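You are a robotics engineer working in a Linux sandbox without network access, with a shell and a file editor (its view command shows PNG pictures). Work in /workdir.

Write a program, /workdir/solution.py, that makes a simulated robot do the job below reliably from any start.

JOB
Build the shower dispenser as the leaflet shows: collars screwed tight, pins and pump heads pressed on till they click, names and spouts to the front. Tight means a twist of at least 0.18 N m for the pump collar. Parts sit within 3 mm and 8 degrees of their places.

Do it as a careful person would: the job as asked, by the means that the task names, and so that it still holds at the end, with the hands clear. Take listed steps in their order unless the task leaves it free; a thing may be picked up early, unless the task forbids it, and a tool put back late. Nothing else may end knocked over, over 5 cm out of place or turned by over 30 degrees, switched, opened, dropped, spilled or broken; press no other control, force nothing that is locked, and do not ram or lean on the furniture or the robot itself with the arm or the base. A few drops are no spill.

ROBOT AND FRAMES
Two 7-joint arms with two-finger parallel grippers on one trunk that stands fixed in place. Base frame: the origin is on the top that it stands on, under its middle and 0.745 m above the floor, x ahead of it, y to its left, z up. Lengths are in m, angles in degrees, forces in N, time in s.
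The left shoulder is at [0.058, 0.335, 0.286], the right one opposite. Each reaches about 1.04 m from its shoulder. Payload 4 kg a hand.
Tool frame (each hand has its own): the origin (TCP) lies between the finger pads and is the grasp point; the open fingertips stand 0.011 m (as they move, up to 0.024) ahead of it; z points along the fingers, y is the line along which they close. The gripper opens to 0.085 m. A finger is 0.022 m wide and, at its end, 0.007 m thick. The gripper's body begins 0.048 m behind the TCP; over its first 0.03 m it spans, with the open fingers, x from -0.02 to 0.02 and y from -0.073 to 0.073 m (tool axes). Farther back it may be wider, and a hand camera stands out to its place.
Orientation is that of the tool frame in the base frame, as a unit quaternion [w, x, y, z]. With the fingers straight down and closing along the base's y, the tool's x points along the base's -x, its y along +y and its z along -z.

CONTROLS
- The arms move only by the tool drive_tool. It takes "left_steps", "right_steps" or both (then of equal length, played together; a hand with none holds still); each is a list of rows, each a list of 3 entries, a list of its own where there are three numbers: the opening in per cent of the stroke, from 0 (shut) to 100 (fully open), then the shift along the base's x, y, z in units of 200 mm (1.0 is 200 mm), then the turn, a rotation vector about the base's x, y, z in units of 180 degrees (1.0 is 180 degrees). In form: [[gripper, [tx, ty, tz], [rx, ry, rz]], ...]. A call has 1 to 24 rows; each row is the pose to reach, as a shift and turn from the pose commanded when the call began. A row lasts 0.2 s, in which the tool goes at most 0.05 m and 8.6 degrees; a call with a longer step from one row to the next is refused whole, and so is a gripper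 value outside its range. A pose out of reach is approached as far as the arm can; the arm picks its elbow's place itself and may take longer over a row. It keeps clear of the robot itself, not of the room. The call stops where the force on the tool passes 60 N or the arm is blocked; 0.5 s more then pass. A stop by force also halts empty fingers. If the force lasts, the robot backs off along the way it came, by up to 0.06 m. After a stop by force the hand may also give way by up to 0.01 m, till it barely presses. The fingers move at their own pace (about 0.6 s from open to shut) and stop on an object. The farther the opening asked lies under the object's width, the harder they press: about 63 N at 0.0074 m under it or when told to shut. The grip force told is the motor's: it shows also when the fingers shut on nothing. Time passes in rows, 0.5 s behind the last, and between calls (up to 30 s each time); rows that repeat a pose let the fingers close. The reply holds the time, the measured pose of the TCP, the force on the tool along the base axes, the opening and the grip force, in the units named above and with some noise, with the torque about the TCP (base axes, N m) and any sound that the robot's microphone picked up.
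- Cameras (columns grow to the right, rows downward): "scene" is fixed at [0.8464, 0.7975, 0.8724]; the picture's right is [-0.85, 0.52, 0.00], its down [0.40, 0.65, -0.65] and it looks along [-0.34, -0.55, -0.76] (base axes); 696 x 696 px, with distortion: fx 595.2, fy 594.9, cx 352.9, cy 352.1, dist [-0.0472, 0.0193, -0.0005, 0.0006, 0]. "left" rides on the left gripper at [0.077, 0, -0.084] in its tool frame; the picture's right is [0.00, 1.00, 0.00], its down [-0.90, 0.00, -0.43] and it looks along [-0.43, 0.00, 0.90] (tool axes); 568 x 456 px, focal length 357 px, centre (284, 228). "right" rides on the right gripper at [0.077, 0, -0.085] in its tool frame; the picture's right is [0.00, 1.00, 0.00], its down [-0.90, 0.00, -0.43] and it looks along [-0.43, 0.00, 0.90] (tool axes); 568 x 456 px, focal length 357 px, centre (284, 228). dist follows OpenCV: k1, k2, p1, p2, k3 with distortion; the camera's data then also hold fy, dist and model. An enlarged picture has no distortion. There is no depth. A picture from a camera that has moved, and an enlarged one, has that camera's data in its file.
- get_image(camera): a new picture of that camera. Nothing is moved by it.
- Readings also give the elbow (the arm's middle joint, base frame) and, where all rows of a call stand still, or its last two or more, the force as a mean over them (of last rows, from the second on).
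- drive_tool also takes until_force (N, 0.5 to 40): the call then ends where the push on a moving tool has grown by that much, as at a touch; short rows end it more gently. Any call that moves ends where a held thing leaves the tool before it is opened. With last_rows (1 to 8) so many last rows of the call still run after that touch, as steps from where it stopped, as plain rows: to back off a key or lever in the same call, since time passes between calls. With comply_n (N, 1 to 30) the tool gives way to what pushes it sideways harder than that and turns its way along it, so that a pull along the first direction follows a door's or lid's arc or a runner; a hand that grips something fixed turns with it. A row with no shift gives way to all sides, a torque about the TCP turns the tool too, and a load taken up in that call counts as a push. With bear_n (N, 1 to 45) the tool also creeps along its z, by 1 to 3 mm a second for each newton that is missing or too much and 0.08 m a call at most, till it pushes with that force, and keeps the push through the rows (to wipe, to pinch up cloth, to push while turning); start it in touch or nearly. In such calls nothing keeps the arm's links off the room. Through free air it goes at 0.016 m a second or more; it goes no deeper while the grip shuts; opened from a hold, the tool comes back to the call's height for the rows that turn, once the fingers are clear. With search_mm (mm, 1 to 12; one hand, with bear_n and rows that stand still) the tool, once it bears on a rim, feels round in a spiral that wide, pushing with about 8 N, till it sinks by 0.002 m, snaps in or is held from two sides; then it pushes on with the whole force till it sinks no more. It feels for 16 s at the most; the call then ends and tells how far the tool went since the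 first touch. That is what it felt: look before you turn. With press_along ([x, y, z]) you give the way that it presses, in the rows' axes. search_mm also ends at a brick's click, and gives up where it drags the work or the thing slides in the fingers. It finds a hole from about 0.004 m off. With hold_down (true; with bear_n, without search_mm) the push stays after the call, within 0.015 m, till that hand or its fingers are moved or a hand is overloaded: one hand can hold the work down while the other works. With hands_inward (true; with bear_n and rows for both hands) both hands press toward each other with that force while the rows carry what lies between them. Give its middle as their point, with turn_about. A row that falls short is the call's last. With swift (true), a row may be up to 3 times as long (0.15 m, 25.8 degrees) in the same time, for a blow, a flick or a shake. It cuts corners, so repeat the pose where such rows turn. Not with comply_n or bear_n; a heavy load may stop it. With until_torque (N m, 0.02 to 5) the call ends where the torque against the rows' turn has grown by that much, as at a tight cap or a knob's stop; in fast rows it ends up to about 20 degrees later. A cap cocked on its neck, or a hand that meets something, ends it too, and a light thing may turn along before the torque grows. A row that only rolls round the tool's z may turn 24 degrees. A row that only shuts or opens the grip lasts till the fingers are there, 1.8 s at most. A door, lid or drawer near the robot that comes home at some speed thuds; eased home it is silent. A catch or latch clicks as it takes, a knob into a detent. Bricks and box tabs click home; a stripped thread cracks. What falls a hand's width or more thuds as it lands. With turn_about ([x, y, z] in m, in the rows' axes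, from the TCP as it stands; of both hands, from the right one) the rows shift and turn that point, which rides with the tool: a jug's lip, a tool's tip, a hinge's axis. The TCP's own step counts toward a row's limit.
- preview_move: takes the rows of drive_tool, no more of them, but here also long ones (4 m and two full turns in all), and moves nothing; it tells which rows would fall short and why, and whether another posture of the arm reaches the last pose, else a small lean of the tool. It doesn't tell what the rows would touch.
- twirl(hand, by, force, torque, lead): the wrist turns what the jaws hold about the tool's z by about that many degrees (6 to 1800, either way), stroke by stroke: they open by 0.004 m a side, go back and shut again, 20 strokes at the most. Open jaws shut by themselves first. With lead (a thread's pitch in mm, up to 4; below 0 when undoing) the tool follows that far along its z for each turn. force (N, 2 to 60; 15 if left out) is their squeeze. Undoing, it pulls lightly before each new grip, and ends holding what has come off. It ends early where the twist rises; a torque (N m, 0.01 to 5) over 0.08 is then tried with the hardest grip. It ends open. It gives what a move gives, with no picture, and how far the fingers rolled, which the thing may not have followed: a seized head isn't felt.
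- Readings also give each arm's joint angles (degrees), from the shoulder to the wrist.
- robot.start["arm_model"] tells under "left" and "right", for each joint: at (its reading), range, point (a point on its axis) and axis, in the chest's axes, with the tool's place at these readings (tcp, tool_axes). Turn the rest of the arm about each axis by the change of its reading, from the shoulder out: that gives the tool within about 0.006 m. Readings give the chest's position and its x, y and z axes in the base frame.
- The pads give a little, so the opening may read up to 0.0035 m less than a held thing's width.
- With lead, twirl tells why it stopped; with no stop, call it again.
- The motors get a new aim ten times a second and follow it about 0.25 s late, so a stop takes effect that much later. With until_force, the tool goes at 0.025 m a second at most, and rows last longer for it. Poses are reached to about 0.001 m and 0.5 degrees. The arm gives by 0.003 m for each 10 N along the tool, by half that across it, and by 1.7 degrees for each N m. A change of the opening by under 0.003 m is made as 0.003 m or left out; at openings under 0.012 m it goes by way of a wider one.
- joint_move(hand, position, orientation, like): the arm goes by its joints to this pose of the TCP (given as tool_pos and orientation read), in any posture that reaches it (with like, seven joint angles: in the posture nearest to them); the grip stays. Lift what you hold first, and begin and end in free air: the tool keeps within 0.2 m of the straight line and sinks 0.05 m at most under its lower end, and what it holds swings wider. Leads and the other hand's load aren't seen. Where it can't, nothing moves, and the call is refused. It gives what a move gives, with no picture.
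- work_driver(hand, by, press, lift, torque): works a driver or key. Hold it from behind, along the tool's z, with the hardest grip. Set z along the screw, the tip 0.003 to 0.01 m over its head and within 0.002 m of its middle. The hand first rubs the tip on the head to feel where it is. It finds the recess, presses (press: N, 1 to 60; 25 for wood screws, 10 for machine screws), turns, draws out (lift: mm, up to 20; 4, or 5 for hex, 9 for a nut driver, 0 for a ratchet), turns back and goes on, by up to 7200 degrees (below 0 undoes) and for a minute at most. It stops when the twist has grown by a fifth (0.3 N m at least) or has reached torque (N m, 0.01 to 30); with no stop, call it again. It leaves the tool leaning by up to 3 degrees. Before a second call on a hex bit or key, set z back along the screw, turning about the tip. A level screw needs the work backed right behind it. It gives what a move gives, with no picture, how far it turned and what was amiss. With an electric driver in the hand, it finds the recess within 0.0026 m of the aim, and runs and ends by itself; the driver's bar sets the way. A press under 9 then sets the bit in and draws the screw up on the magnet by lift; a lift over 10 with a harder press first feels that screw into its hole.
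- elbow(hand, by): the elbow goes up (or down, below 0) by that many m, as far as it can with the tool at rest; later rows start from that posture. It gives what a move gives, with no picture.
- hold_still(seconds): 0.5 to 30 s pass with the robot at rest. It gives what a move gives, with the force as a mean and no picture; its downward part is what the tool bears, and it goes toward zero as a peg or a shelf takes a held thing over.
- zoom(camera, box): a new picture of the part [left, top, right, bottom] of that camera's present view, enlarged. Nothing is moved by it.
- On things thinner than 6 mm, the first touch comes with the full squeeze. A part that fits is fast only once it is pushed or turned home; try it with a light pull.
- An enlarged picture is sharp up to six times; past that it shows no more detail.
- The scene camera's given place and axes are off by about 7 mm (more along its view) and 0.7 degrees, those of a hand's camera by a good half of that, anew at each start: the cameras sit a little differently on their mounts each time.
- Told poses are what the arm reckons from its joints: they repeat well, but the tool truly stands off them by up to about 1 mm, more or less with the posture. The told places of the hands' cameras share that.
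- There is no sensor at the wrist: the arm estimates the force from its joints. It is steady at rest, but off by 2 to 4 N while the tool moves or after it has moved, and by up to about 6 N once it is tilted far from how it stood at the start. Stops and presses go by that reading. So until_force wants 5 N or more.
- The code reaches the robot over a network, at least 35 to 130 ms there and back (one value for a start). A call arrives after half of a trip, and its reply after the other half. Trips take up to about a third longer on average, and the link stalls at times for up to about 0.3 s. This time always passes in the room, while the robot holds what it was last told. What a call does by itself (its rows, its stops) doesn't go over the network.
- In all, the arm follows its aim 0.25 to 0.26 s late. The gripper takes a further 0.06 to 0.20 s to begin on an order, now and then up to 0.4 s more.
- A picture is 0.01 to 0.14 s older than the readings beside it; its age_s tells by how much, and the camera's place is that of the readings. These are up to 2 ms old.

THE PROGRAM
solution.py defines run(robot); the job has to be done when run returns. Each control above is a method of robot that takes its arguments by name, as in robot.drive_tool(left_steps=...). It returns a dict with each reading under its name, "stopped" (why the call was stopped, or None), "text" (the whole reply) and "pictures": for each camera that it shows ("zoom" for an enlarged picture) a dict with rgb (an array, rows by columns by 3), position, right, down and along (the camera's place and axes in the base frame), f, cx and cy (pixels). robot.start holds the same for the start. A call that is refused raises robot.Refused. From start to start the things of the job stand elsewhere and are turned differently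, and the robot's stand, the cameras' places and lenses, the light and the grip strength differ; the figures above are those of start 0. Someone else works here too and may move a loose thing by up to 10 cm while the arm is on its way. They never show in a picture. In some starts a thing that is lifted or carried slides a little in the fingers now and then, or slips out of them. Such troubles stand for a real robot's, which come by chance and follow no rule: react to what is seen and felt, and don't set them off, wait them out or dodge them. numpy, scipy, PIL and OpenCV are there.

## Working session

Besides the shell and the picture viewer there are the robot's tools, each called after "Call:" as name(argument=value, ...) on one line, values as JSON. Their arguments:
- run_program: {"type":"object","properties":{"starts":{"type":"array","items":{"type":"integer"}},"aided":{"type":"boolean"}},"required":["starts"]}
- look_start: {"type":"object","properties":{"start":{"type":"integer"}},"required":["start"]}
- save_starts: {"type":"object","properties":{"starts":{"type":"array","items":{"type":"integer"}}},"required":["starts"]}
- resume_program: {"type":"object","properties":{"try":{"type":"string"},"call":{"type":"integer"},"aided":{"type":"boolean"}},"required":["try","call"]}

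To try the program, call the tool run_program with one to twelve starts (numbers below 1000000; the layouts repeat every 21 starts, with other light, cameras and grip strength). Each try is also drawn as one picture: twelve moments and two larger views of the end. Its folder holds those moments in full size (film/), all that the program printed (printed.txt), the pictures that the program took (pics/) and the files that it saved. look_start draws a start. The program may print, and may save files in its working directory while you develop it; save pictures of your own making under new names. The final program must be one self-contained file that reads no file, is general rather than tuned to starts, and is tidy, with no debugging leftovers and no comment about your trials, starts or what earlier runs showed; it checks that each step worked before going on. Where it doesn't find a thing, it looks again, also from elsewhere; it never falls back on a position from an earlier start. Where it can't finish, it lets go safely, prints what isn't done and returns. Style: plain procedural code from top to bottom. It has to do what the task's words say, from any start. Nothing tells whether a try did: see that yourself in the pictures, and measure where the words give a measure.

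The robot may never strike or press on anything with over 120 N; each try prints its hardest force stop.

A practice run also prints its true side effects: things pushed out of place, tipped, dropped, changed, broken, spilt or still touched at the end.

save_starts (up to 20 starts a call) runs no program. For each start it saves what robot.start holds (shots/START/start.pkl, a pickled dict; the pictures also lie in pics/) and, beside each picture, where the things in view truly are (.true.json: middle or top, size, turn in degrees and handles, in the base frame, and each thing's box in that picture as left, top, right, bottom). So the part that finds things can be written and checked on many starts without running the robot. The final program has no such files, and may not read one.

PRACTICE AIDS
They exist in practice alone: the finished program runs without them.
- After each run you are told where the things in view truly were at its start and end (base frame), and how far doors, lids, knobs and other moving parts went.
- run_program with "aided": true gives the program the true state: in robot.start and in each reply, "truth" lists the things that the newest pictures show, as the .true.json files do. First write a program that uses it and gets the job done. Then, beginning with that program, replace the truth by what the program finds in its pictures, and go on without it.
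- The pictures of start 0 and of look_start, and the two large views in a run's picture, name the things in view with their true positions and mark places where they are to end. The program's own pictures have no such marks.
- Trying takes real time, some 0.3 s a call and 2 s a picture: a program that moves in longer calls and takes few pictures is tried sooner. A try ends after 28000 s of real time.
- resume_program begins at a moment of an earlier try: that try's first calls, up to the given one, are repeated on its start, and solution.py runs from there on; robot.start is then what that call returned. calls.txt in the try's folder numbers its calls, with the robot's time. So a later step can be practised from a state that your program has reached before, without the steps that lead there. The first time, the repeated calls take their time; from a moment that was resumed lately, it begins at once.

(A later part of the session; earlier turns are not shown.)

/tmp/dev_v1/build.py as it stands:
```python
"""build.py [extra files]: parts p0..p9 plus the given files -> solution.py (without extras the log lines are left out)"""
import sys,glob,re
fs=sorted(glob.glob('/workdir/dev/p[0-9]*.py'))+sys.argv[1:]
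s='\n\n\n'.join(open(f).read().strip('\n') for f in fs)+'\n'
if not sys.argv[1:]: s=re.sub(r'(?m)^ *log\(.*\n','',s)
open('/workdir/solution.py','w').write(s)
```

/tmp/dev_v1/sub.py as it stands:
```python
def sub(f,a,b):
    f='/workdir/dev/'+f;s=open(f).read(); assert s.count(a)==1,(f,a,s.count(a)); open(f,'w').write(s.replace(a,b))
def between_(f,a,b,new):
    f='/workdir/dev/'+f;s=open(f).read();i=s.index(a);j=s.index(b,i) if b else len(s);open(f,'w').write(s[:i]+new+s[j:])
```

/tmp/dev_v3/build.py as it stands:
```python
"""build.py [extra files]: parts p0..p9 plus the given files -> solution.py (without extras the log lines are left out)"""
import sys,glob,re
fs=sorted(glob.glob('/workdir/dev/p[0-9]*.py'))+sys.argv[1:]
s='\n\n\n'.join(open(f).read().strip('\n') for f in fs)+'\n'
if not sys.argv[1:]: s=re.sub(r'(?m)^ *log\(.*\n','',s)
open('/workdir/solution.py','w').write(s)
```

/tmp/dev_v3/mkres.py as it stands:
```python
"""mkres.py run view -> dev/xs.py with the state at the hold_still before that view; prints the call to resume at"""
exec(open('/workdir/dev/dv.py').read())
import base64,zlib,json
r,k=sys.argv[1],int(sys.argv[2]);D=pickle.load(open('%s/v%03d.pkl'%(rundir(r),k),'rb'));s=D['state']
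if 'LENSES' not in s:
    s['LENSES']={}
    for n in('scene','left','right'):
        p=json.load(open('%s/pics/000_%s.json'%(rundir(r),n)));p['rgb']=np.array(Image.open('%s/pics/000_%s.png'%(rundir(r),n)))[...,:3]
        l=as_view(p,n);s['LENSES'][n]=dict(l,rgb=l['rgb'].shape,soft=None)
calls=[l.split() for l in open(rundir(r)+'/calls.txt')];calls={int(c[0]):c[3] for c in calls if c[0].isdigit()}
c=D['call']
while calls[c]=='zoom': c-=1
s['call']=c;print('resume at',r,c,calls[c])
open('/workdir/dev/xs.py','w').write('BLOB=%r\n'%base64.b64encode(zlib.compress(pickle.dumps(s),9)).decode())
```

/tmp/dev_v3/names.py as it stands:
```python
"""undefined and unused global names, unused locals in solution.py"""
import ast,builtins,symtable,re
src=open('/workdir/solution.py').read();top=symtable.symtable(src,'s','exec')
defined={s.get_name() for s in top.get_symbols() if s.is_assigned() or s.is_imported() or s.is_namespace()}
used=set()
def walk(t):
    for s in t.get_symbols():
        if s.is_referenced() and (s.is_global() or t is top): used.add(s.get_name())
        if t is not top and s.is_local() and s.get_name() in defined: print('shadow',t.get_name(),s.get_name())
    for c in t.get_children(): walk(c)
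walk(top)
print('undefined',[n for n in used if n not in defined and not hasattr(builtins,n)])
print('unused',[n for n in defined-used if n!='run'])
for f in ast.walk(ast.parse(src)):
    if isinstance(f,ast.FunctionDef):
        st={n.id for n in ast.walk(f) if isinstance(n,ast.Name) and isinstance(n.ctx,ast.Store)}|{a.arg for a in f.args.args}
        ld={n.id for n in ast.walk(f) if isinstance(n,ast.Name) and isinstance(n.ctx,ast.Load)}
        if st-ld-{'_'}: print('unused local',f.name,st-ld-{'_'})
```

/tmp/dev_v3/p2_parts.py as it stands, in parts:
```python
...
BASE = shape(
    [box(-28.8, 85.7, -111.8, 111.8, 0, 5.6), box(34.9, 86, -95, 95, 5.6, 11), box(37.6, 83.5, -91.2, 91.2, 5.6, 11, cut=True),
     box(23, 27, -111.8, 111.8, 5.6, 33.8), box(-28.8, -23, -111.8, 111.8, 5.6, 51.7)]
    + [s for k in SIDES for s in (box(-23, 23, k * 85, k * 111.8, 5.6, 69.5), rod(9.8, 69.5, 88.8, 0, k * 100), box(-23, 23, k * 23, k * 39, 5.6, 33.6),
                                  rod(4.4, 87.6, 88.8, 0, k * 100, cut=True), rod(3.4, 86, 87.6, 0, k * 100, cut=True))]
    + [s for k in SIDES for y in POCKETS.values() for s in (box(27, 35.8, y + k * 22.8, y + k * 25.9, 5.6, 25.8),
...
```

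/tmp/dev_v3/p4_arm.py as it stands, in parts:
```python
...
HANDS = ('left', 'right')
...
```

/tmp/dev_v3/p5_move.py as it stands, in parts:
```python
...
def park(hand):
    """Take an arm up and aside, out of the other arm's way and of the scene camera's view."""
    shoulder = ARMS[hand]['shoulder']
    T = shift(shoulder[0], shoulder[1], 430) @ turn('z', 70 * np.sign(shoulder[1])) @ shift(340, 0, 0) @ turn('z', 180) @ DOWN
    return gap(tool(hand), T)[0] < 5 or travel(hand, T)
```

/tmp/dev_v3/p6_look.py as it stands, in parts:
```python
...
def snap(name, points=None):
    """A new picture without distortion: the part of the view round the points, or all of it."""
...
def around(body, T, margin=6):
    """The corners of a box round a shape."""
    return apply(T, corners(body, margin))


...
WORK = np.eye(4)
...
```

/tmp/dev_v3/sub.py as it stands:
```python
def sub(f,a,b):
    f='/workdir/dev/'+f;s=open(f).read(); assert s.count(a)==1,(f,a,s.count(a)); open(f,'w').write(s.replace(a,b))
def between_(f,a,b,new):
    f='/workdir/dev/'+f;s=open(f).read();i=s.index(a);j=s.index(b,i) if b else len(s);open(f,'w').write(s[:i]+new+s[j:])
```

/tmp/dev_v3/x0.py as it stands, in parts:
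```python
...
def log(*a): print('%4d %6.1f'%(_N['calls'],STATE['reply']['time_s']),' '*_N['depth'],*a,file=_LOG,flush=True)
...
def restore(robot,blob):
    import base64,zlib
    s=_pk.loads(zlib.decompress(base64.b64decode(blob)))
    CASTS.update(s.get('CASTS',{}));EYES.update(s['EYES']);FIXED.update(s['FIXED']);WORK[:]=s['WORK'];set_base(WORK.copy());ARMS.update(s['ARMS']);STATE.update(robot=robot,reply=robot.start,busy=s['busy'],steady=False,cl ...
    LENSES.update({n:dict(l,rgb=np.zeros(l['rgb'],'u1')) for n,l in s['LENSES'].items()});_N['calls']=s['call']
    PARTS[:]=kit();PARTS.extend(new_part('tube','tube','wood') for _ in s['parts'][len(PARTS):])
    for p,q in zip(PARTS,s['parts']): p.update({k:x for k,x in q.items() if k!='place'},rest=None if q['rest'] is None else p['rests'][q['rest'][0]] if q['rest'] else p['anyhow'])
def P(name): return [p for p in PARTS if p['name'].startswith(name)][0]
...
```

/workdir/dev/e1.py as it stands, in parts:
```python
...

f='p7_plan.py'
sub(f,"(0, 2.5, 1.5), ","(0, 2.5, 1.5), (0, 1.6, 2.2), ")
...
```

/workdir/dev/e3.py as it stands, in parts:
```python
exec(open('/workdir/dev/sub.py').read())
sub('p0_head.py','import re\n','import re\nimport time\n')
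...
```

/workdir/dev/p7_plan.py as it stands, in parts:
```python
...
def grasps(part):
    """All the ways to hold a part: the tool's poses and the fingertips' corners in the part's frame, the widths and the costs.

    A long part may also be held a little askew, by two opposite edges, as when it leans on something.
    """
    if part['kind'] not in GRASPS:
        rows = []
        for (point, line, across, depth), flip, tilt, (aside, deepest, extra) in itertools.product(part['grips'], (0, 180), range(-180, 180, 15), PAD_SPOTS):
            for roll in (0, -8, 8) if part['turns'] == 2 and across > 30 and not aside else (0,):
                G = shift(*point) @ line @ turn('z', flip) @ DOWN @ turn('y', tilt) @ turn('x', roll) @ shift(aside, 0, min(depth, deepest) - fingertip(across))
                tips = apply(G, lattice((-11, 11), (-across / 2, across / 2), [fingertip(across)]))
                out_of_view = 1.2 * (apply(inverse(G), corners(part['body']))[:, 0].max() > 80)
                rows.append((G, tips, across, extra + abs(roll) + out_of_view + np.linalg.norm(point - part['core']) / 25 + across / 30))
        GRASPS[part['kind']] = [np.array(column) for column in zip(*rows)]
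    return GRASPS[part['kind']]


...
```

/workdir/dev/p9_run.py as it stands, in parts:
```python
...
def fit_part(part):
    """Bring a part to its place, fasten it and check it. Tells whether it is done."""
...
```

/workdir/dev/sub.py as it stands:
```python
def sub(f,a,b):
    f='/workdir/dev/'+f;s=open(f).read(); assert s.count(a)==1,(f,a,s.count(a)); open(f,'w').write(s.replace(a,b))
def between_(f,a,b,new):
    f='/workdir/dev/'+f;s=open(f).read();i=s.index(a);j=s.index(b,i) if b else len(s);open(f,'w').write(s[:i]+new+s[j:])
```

```bash
cd /workdir; sed -n 360,370p runs/022_start16/log.txt | cut -c1-150; cat > dev/x7.py <<'EOF'
def run(robot):
    restore(robot,BLOB);_N['ready']=1
    p=P('locking bar');p['done']=fit_part(p);log('result',p['done'])
    for h in HANDS: park(h)
    snap('scene',around(BASE,WORK,30))
    print(p['done'])
EOF
```

```text
 351  423.2    ## drive_tool {'heard': 'thud'} [1.9, 0.1, 1.2] 0.0396 0.0
 351  423.2    MOVED drive_tool locking bar [114.   0. 105.] -> [114.   1.   7.] tilt 0 11 yaw 45.0 44.0 in tool [-0. -0. 98.] dist 117
 352  424.2   travel left W[   0.    -0.4  163.4 -180.     0.   -90. ] locking bar -> False cpu0.1
 352  424.2  put locking bar leg -> False cpu0.1
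 354  430.8   travel left W[-617.5  223.6  418.8  180.    -0.1  115. ] -> True cpu0.0
 356  431.9   snap scene #109 f923
 356  431.9   TRUTH unknown locking bar [114.   1.   7.] 44.0 11 off 99
 357  431.9    snap scene #110 f3055
 357  431.9    recognise locking bar scene [535.97 -26.95  25.  ] 30 -> (0.94,way0,W[115.7   1.1  10.   -0.1  -0.  179.9]) cpu0.9
 357  431.9   seek locking bar scene arr(28, 3) 0.72 True -> True cpu3.4
 357  431.9  find locking bar -> True cpu3.5
```

```bash
cd /workdir; python dev/mkres.py 022_start16 109; python dev/build.py dev/x0.py dev/xs.py dev/x7.py; python dev/names.py | tail -3
```

```text
resume at 022_start16 355 hold_still
undefined []
unused ['_sys', 'feel']
unused local _track {'w'}
```

Call:
resume_program(try="022_start16", call=355, aided=true)

```text
start 16: the program ran to its end; ended at 692 s after 152 calls; force stops 0; side effects: none; picture: runs/033_start16/film.png
truly, at the start (base frame, m): refill bottle middle [0.25, -0.104, 0.064], turned 45.0 degrees; name plate middle [0.337, -0.307, 0.027], turned 45.0 degrees; dosing pump middle [0.555, 0.202, 0.078], turned 45.0 degrees; refill bottle middle [0.148, -0.174, 0.064], turned 136.0 degrees; name plate middle [0.453, -0.191, 0.027], turned 45.0 degrees; dosing pump middle [0.613, 0.26, 0.078], turned 45.0 degrees; refill bottle middle [0.32, 0.013, 0.064], turned 146.0 degrees; name plate middle [0.395, -0.249, 0.027], turned 45.0 degrees; dosing pump middle [0.671, 0.317, 0.078], turned 45.0 degrees; locking bar middle [0.566, -0.057, 0.025], turned 45.0 degrees; drip trough middle [0.296, -0.154, 0.02], turned 45.0 degrees; drip grid middle [0.348, -0.206, 0.023], turned 45.0 degrees; pump collar middle [0.601, 0.156, 0.022], turned 45.0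 degrees; pump head middle [0.663, 0.116, 0.021], turned -122.0 degrees; pump collar middle [0.676, 0.206, 0.022], turned 141.0 degrees; pump head middle [0.715, 0.158, 0.021], turned 45.0 degrees
truly, at the end (base frame, m): refill bottle middle [0.412, 0.009, 0.07], turned 45.0 degrees; name plate middle [0.432, -0.012, 0.039], turned 45.0 degrees; dosing pump middle [0.555, 0.202, 0.078], turned 45.0 degrees; refill bottle middle [0.456, 0.053, 0.07], turned 135.0 degrees; name plate middle [0.476, 0.032, 0.039], turned 45.0 degrees; dosing pump middle [0.613, 0.26, 0.078], turned 45.0 degrees; refill bottle middle [0.499, 0.097, 0.07], turned 135.0 degrees; name plate middle [0.52, 0.076, 0.039], turned 46.0 degrees; dosing pump middle [0.671, 0.318, 0.078], turned 45.0 degrees; locking bar middle [0.456, 0.054, 0.104], turned 45.0 degrees; drip trough middle [0.497, 0.01, 0.026], turned 45.0 degrees; drip grid middle [0.498, 0.01, 0.032], turned 45.0 degrees; pump collar middle [0.601, 0.156, 0.022], turned 45.0 degrees; pump head middle [0.663, 0.116, 0.021], turned -122.0 degrees; pump collar middle [0.676, 0.207, 0.022], turned 141.0 degrees; pump head middle [0.714, 0.158, 0.021], turned 45.0 degrees
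True
```

```bash
cd /workdir; grep -v "snap\|recognise" runs/033_start16/log.txt | cut -c1-190 | head -90
```

```text
 355  431.9  ===== locking bar
 357  432.9   TRUTH unknown locking bar [114.   1.   7.] 44.0 11 off 99
 358  432.9   seek locking bar scene arr(28, 3) 0.72 True -> True cpu4.2
 358  432.9  find locking bar -> True cpu4.3
 358  432.9  plan locking bar ('left', '9.7', 52.0, 'W[ 116.    95.8   34.7 -179.9   -0.1   89.5]', 'W[  0.   94.5 113.5 180.    0.   90. ]', '0.0', False) cpu2.7
 362  448.2  travel left W[ 116.1   95.6  104.7 -179.9   -0.1   89.5] -> True cpu0.0
 364  449.2   inspected 0.6642315515391974 way0 W[114.7   4.9  10.   -0.1  -0.1 179.6]
 368  452.7   examined 0.7029612752109456 0.8029673655044586 way1 W[113.   -0.6   0.1  -0.1  -0.  179.4]
 368  452.7  inspect locking bar left -> True cpu14.0
 370  467.5  plan locking bar None cpu2.0
 373  474.0   travel left W[ 104.6  -32.4  113.3 -179.9  -25.6   74.9] -> True cpu0.0
 374  475.1  look_from [534.41 -26.07  15.14] 220 0 locking bar -> left cpu0.2
 376  476.2   inspected 0.8575742983526531 way1 W[113.1   0.9   0.3  -0.1  -0.  179.6]
 380  479.5   examined 0.8750507698809747 0.8805300782730332 way1 W[113.1   0.9   0.7  -0.1  -0.1 179.5]
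 380  479.5  inspect locking bar left -> True cpu3.1
 382  483.3  plan locking bar None cpu2.0
 385  490.7   travel left W[109.6 -49.1 107.2 157.9 -24.  144.3] -> True cpu0.0
 385  490.7  look_from [535.44 -25.12  15.72] 220 3 locking bar -> left cpu0.2
 387  491.7   inspected 0.5791846272962311 way1 W[115.2   1.7   0.8  -0.1  -0.  179.4]
 391  495.2   examined 0.6335792729061254 0.8890526393686986 way-1 W[113.8   0.7   9.2 179.5 -10.6 179.7]
 391  495.2  inspect locking bar left -> True cpu9.6
 393  505.6  plan locking bar None cpu2.6
 400  529.7  travel left W[ 113.3 -126.5   94.6  180.     0.1  -90. ] -> True cpu0.1
 403  536.1  MOVED drive_tool locking bar [114.   1.   7.] -> [113.  25.   3.] tilt 11 0 yaw 44.0 45.0 in tool [4. 1. 4.] dist 124
 411  548.0   travel left W[-617.5  223.6  418.8  180.    -0.1  115. ] -> True cpu0.0
 413  549.0   TRUTH unknown locking bar [113.  25.   3.] 45.0 0 off 99
 414  549.0   seek locking bar scene arr(28, 3) 0.72 True -> True cpu4.4
 414  549.0  find locking bar -> True cpu4.5
 414  549.0  plan locking bar ('left', '6.6', 52.0, 'W[115.2 111.5  32.5 180.   -0.2  89.9]', 'W[  0.   85.  111.3 180.    0.   90. ]', '0.0', False) cpu0.9
 418  563.0  travel left W[115.2 111.3 102.5 180.   -0.2  89.9] -> True cpu0.0
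 420  564.1   inspected 0.6825898780216285 way0 W[ 114.4   29.6    9.9   -0.2    0.  -179.7]
 424  567.6   examined 0.7089916215438198 0.9280615549458615 way1 W[ 113.    25.5    0.1   -0.1    0.  -179.7]
 424  567.6  inspect locking bar left -> True cpu2.4
 426  570.9  plan locking bar None cpu1.8
 429  577.2   travel left W[ 104.5   -6.3  113.3 -179.9  -25.6   74.9] -> True cpu0.0
 430  578.4  look_from [552.78  -7.58  15.07] 220 0 locking bar -> left cpu0.2
 432  579.4   inspected 0.9610523643609332 way1 W[ 112.8   25.6   -0.    -0.1    0.  -179.8]
 436  582.9   examined 0.9383164824628175 0.9385190472032892 way1 W[ 112.8   25.8   -0.5   -0.2    0.  -179.8]
 436  582.9  inspect locking bar left -> True cpu3.0
 438  586.6  plan locking bar None cpu1.7
 441  592.6   travel left W[  89.7    2.4  112.8 -179.9  -25.6   44.9] -> True cpu0.0
 441  592.6  look_from [552.85  -7.29  14.54] 220 3 locking bar -> left cpu0.2
 443  593.7   inspected 0.9616226810215 way1 W[ 112.4   25.8   -0.6   -0.2    0.1 -179.8]
 447  597.0   examined 0.9408363821541309 0.9438827885924299 way1 W[ 112.4   25.9   -0.6   -0.2    0.  -179.9]
 447  597.0  inspect locking bar left -> True cpu2.8
 449  600.6  plan locking bar None cpu0.9
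 453  610.7  travel left W[-617.5  223.6  418.8  180.    -0.1  115. ] -> True cpu0.0
 456  620.6  travel right W[ 112.5 -101.3   94.7  180.     0.1  -90. ] -> True cpu0.0
 459  627.0  MOVED drive_tool locking bar [113.  25.   3.] -> [113.  51.   3.] tilt 0 0 yaw 45.0 45.0 in tool [ 4. -0.  0.] dist 125
 465  639.9   travel right W[ 300.5 -695.5  416.4 -179.9    0.1  -25. ] -> True cpu0.0
 467  641.0   TRUTH unknown locking bar [113.  51.   3.] 45.0 0 off 99
 468  641.0   seek locking bar scene arr(28, 3) 0.72 True -> True cpu3.7
 468  641.0  find locking bar -> True cpu3.8
 468  641.0  plan locking bar ('left', '7.6', 52.0, 'W[115.3 136.   32.5 180.   -0.1  89.8]', 'W[  0.   85.  111.3 180.    0.   90. ]', '0.0', False) cpu1.1
 472  653.8  travel left W[115.2 135.8 102.5 180.   -0.1  89.8] -> True cpu0.0
 474  654.9   inspected 0.6974971932920215 way0 W[ 114.3   54.6   10.1   -0.1    0.  -179.3]
 478  658.1   examined 0.6796502305020106 0.935781254841893 way1 W[ 112.7   50.5    0.2   -0.1    0.  -179.9]
 478  658.1  inspect locking bar left -> True cpu2.2
 480  661.2  plan locking bar ('left', '7.7', 52.0, 'W[112.5 135.5  23.6 180.   -0.1  90.1]', 'W[  0.   85.  112.3 180.    0.   90. ]', '0.0', False) cpu0.3
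 483  665.3   last look 0.9824923786929797 0.4301675977653631 (0.5609299652348249, 0.39892226220523114)
 487  670.7  take locking bar leg -> True cpu0.1
 489  673.7   travel left W[  0.   85.  164.2 180.    0.   90. ] locking bar -> True cpu0.1
 492  674.7   look_in_hand locking bar left -> True cpu0.0
 492  674.7   base [ 0.1 -0.7  0.2 -0.  -0.1 -0. ]
 492  674.7   choose_goal locking bar leg True -> True cpu0.0
 494  678.6   short 0.15779268874518948
 497  681.5  put locking bar leg -> True cpu0.5
 503  684.7  base [ 0.1 -0.4 -0.3  0.1  0.  -0. ]
 503  684.7  measured W[   0.     0.7   89.4    0.4    0.5 -179.7] 0.9743273923791737
 503  684.7  done locking bar W[   0.     0.7   89.4    0.4    0.5 -179.7]
 503  684.7  result True
 505  691.0  travel left W[-617.7  224.2  419.1 -180.    -0.1  115. ] -> True cpu0.0
```

```bash
cd /workdir; cat > /tmp/e10.py <<'EOF'
exec(open('/workdir/dev/sub.py').read())
sub('p7_plan.py',"""    A long part may also be held a little askew, by two opposite edges, as when it leans on something.""",
"""    The bar may also be held a little askew, by its two long edges, as when it leans on something.""")
sub('p7_plan.py',"if part['turns'] == 2 and across > 30 and not aside else","if part['kind'] == 'bar' and across > 30 and not aside else")
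EOF
python /tmp/e10.py; grep -n "snap\|MOVED\|thud\|plan " runs/032_start80/log.txt | awk '$2>=715 && $2<=790' | cut -c1-170 | head -60
```

```text
777: 715 1131.1   snap left #261 f383
779: 718 1133.3   snap left #262 f444
783: 721 1136.9   snap left #263 f357
784: 722 1136.9    snap left #264 f474
786: 723 1136.9    snap left #265 f357
788: 724 1136.9    snap left #266 f357
793: 729 1159.6   snap scene #267 f980
794: 730 1159.6    snap scene #268 f3326
796: 731 1159.6    snap scene #269 f3039
798: 732 1159.6    snap scene #270 f3233
800: 733 1159.6    snap scene #271 f3133
802: 734 1159.6    snap scene #272 f2657
804: 735 1159.6    snap scene #273 f2626
806: 736 1159.6    snap scene #274 f2583
809: 737 1159.6    snap scene #275 f3153
811: 738 1159.6    snap scene #276 f3199
813: 739 1159.6    snap scene #277 f2668
815: 740 1159.6    snap scene #278 f2763
817: 741 1159.6    snap scene #279 f2556
820: 742 1159.6    snap scene #280 f2910
822: 743 1159.6    snap scene #281 f2929
824: 744 1159.6    snap scene #282 f2490
829: 747 1245.2   snap left #283 f357
830: 748 1245.2    snap left #284 f702
832: 749 1245.2    snap left #285 f638
834: 750 1245.2    snap left #286 f750
836: 751 1245.2    snap left #287 f428
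840: 751 1245.2  plan locking bar ('left', '6.6', 46.0, 'W[ 121.    -1.8   27.4 -169.8    0.8  -90. ]', 'W[   0.    -0.   112.3 -180.     0.   -90. ]', '0.0', False) cpu0
842: 756 1264.6   snap left #288 f372
844: 759 1266.9   snap left #289 f378
849: 762 1271.4  snap left #290 f357
850: 762 1271.4  plan locking bar None cpu2.0
853: 768 1280.2   snap left #291 f357
855: 771 1282.7   snap left #292 f391
862: 774 1303.6   snap left #293 f357
863: 775 1303.6    snap left #294 f357
865: 776 1303.6    snap left #295 f357
867: 777 1303.6    snap left #296 f357
869: 778 1303.6    snap left #297 f357
873: 779 1303.6  snap left #298 f357
874: 779 1303.6  plan locking bar ('left', '8.3', 46.0, 'W[ 119.8  -41.5   27.3 -169.2   -0.1  -89.9]', 'W[   0.   -40.5  113.5 -180.     0.   -90. ]', '0.0', False) cpu0
876: 785 1337.4   snap left #299 f357
878: 788 1339.8   snap left #300 f357
```

```bash
cd /workdir; python dev/mkres.py 032_start80 290; python dev/build.py dev/x0.py dev/xs.py dev/x7.py; grep -n "===== locking" runs/032_start80/log.txt; awk '$1>=385 && $1<=752' runs/032_start80/log.txt | grep -v "snap\|recognise\|travel\|  base" | cut -c1-170 | tail -75
```

```text
resume at 032_start80 761 hold_still
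740: 681 1054.8  ===== locking bar
 564  924.6  plan blue name plate ('left', '4.9', 21.0, 'W[ 170.5 -256.5   44.3  179.9    0.1  -89.8]', 'W[  30.    62.    56.9 -180.     0.   -90. ]', '1.7', False) cpu1
 567  929.4   last look 0.998565347343917 1.0 (0.11470945997530803, 0.38952642173166663)
 571  934.7  take blue name plate leg -> True cpu0.1
 577  941.9   look_in_hand blue name plate left -> True cpu0.0
 577  941.9   choose_goal blue name plate leg True -> True cpu0.0
 579  945.8   short 1.0705257977166411
 580  947.0   MOVED drive_tool name plate [30. 62. 29.] -> [30. 63. 27.] tilt 0 0 yaw 89.0 89.0 in tool [-1.  0.  2.] dist 31
 582  949.0  put blue name plate leg -> True cpu0.5
 588  952.2  measured W[30.  61.5 12.9 -1.3  0.  -0.1] 0.8839945878768105
 588  952.2  done blue name plate W[30.  61.5 12.9 -1.3  0.  -0.1]
 588  952.2  ===== green bottle
 588  952.2  plan green bottle ('left', '4.1', 60.0, 'W[ -33.3 -257.5   77.  -179.9   -0.1  -90.2]', 'W[   0.   -62.    83.8 -180.     0.   -90. ]', '0.0', False) cpu0.2
 594  959.7   inspected 0.918208506184186 way0 W[ -34.3 -255.9   -0.9   -0.    -0.1    0. ]
 594  959.7  inspect green bottle left -> True cpu0.1
 595  959.7  plan green bottle ('left', '4.0', 60.0, 'W[ -34.5 -255.9   76.9 -179.9   -0.   -90. ]', 'W[   0.   -62.    83.8 -180.     0.   -90. ]', '0.0', False) cpu0.1
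 598  963.3   last look 0.9408997898437688 1.0 (0.5655371859050345, 0.21480795268104846)
 602  968.4  take green bottle leg -> True cpu0.1
 608  973.7   look_in_hand green bottle left -> True cpu0.0
 608  973.7   choose_goal green bottle leg True -> True cpu0.0
 610  979.9   short 0.4321031941765625
 613  983.5  put green bottle leg -> True cpu0.5
 619  986.7  measured W[ -0.2 -62.4   6.2  -0.    0.1  -0. ] 0.9192578671066262
 619  986.7  done green bottle W[ -0.2 -62.4   6.2  -0.    0.1  -0. ]
 619  986.7  ===== orange bottle
 619  986.7  plan orange bottle ('left', '4.1', 60.0, 'W[ -49.2 -371.1   77.5 -179.8   -0.  -108.6]', 'W[   0.     0.    83.8 -180.     0.   -90. ]', '0.0', False) cpu0.1
 625  993.6   inspected 0.9639507329018137 way0 W[ -50.5 -369.4   -0.4   -0.1    0.    70.9]
 625  993.6  inspect orange bottle left -> True cpu0.1
 626  993.6  plan orange bottle ('left', '4.1', 60.0, 'W[ -50.7 -369.4   77.4 -179.9   -0.  -109.1]', 'W[   0.     0.    83.8 -180.     0.   -90. ]', '0.0', False) cpu0.1
 629  997.2   last look 0.98105975519641 1.0 (0.36888372952925935, 0.10650159933604339)
 633 1002.4  take orange bottle leg -> True cpu0.1
 639 1008.4   look_in_hand orange bottle left -> True cpu0.0
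 639 1008.4   choose_goal orange bottle leg True -> True cpu0.0
 641 1014.6   short 0.018114760030741195
 644 1017.8  put orange bottle leg -> True cpu0.6
 650 1021.1  measured W[-0.3  0.5  6.3 -0.  -0.1 90.9] 0.9287923841260952
 650 1021.1  done orange bottle W[-0.3  0.5  6.3 -0.  -0.1 90.9]
 650 1021.1  ===== blue bottle
 650 1021.1  plan blue bottle ('left', '4.1', 60.0, 'W[ -33.9 -175.2   77.1 -179.8   -0.   -90.7]', 'W[   0.    62.    83.8 -180.     0.   -90. ]', '0.0', False) cpu0.1
 656 1027.5   inspected 0.9382780526176137 way0 W[ -34.6 -174.    -0.6   -0.    -0.2   -0.1]
 656 1027.5  inspect blue bottle left -> True cpu0.1
 657 1027.5  plan blue bottle ('left', '4.0', 60.0, 'W[ -34.9 -173.9   77.1 -179.8   -0.   -90.1]', 'W[   0.    62.    83.8 -180.     0.   -90. ]', '0.0', False) cpu0.1
 660 1031.1   last look 0.9736455023810762 1.0 (0.2992900834761483, 0.11193218079609905)
 664 1036.3  take blue bottle leg -> True cpu0.1
 670 1042.0   look_in_hand blue bottle left -> True cpu0.0
 670 1042.0   choose_goal blue bottle leg True -> True cpu0.0
 672 1048.1   short -0.2272765074201999
 675 1051.5  put blue bottle leg -> True cpu0.6
 681 1054.8  measured W[-0.2 61.9  5.6 -0.1 -0.   0.3] 0.9527191027799463
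 681 1054.8  done blue bottle W[-0.2 61.9  5.6 -0.1 -0.   0.3]
 681 1054.8  ===== locking bar
 681 1054.8  plan locking bar ('left', '4.0', 52.0, 'W[ 156.7    1.1   32.4 -179.9    0.1  -90. ]', 'W[   0.    -0.   111.3 -180.     0.   -90. ]', '0.0', False) cpu0.2
 687 1061.8   inspected 0.9221609820003892 way0 W[155.5   0.5  10.   -0.   -0.1   0. ]
 687 1061.8  inspect locking bar left -> True cpu0.1
 688 1061.8  plan locking bar ('left', '4.0', 52.0, 'W[ 155.4    0.5   32.3 -179.9   -0.   -90. ]', 'W[   0.    -0.   111.3 -180.     0.   -90. ]', '0.0', False) cpu0.0
 691 1065.4   last look 0.8826202516194157 0.6647058823529411 (0.5228533440259409, 0.08074685056482722)
 695 1070.5  take locking bar leg -> True cpu0.1
 697 1073.0    ## joint_move {'stopped': 'stopped (left hand): the held thing left the tool; the commanded pose is now the measured one', 'stopped (left hand)': 'the held
 697 1073.0    MOVED joint_move locking bar [155.   2.  78.] -> [123.  -1.   9.] tilt 0 19 yaw 90.0 90.0 in tool [ -1. -10.  96.] dist 116
 697 1073.0  put locking bar leg -> False cpu0.1
 702 1080.4   TRUTH unknown locking bar [123.  -1.   9.] 90.0 19 off 99
 709 1080.4   seek locking bar scene arr(36, 3) 0.72 True -> True cpu40.0
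 709 1080.4  find locking bar -> True cpu40.1
 709 1080.4  plan locking bar None cpu0.2
 713 1130.0  look_from [729.33 100.22  20.67] 220 0 locking bar -> left cpu0.1
 715 1131.1   inspected 0.27874408549642926 way-1 W[ 245.8 -108.8    8.5   19.7   79.8 -159.9]
 719 1134.3   examined 0.1343176553274747 0.1343176553274747 way-1 W[ 244.2 -117.3   -6.    -0.4   83.   179.6]
 724 1136.9   seek locking bar left arr(15, 3) 0.72 True -> False cpu15.8
 724 1136.9  inspect locking bar left -> False cpu17.6
 736 1159.6   seek locking bar scene arr(36, 3) 0.72 True -> False cpu33.0
 741 1159.6   seek locking bar scene arr(6, 3) 0.72 True -> False cpu26.4
 744 1159.6   seek locking bar scene arr(36, 3) 0.72 True -> False cpu21.0
 745 1244.1   look_from [596.2 206.5  12. ] 380 0 -> left cpu0.1
 751 1245.2   seek locking bar left arr(22, 3) 0.72 True -> True cpu12.8
 751 1245.2  find locking bar -> True cpu93.4
 751 1245.2  plan locking bar ('left', '6.6', 46.0, 'W[ 121.    -1.8   27.4 -169.8    0.8  -90. ]', 'W[   0.    -0.   112.3 -180.     0.   -90. ]', '0.0', False) cpu0.4
```

Call:
resume_program(try="032_start80", call=761, aided=true)

```text
start 80: the program ran to its end; ended at 1373 s after 62 calls; force stops 0; side effects: none; picture: runs/034_start80/film.png
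truly, at the start (base frame, m): refill bottle middle [0.45, -0.047, 0.064], turned 90.0 degrees; name plate middle [0.655, -0.129, 0.027], turned 90.0 degrees; dosing pump middle [0.45, 0.385, 0.078], turned 90.0 degrees; refill bottle middle [0.434, -0.16, 0.064], turned 161.0 degrees; name plate middle [0.655, 0.035, 0.027], turned 90.0 degrees; dosing pump middle [0.45, 0.467, 0.078], turned 90.0 degrees; refill bottle middle [0.45, 0.035, 0.064], turned 90.0 degrees; name plate middle [0.655, -0.047, 0.027], turned 90.0 degrees; dosing pump middle [0.45, 0.549, 0.078], turned 90.0 degrees; locking bar middle [0.64, 0.21, 0.025], turned 90.0 degrees; drip trough middle [0.532, -0.121, 0.02], turned 89.0 degrees; drip grid middle [0.592, -0.05, 0.023], turned 90.0 degrees; pump collar middle [0.515, 0.385, 0.022], turned 90.0 degrees; pump head middle [0.594, 0.385, 0.021], turned 90.0 degrees; pump collar middle [0.507, 0.453, 0.022], turned 1.0 degrees; pump head middle [0.594, 0.467, 0.021], turned 90.0 degrees
truly, at the end (base frame, m): refill bottle middle [0.485, 0.147, 0.07], turned 90.0 degrees; name plate middle [0.514, 0.147, 0.039], turned 89.0 degrees; dosing pump middle [0.45, 0.385, 0.078], turned 90.0 degrees; refill bottle middle [0.484, 0.21, 0.07], turned -180.0 degrees; name plate middle [0.515, 0.21, 0.039], turned 89.0 degrees; dosing pump middle [0.45, 0.467, 0.078], turned 90.0 degrees; refill bottle middle [0.484, 0.271, 0.07], turned 90.0 degrees; name plate middle [0.514, 0.272, 0.039], turned 89.0 degrees; dosing pump middle [0.45, 0.549, 0.078], turned 90.0 degrees; locking bar middle [0.484, 0.209, 0.104], turned 90.0 degrees; drip trough middle [0.545, 0.209, 0.026], turned -90.0 degrees; drip grid middle [0.545, 0.208, 0.032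], turned 90.0 degrees; pump collar middle [0.515, 0.385, 0.022], turned 90.0 degrees; pump head middle [0.594, 0.385, 0.021], turned 90.0 degrees; pump collar middle [0.507, 0.453, 0.022], turned 1.0 degrees; pump head middle [0.594, 0.467, 0.021], turned 90.0 degrees
True
```

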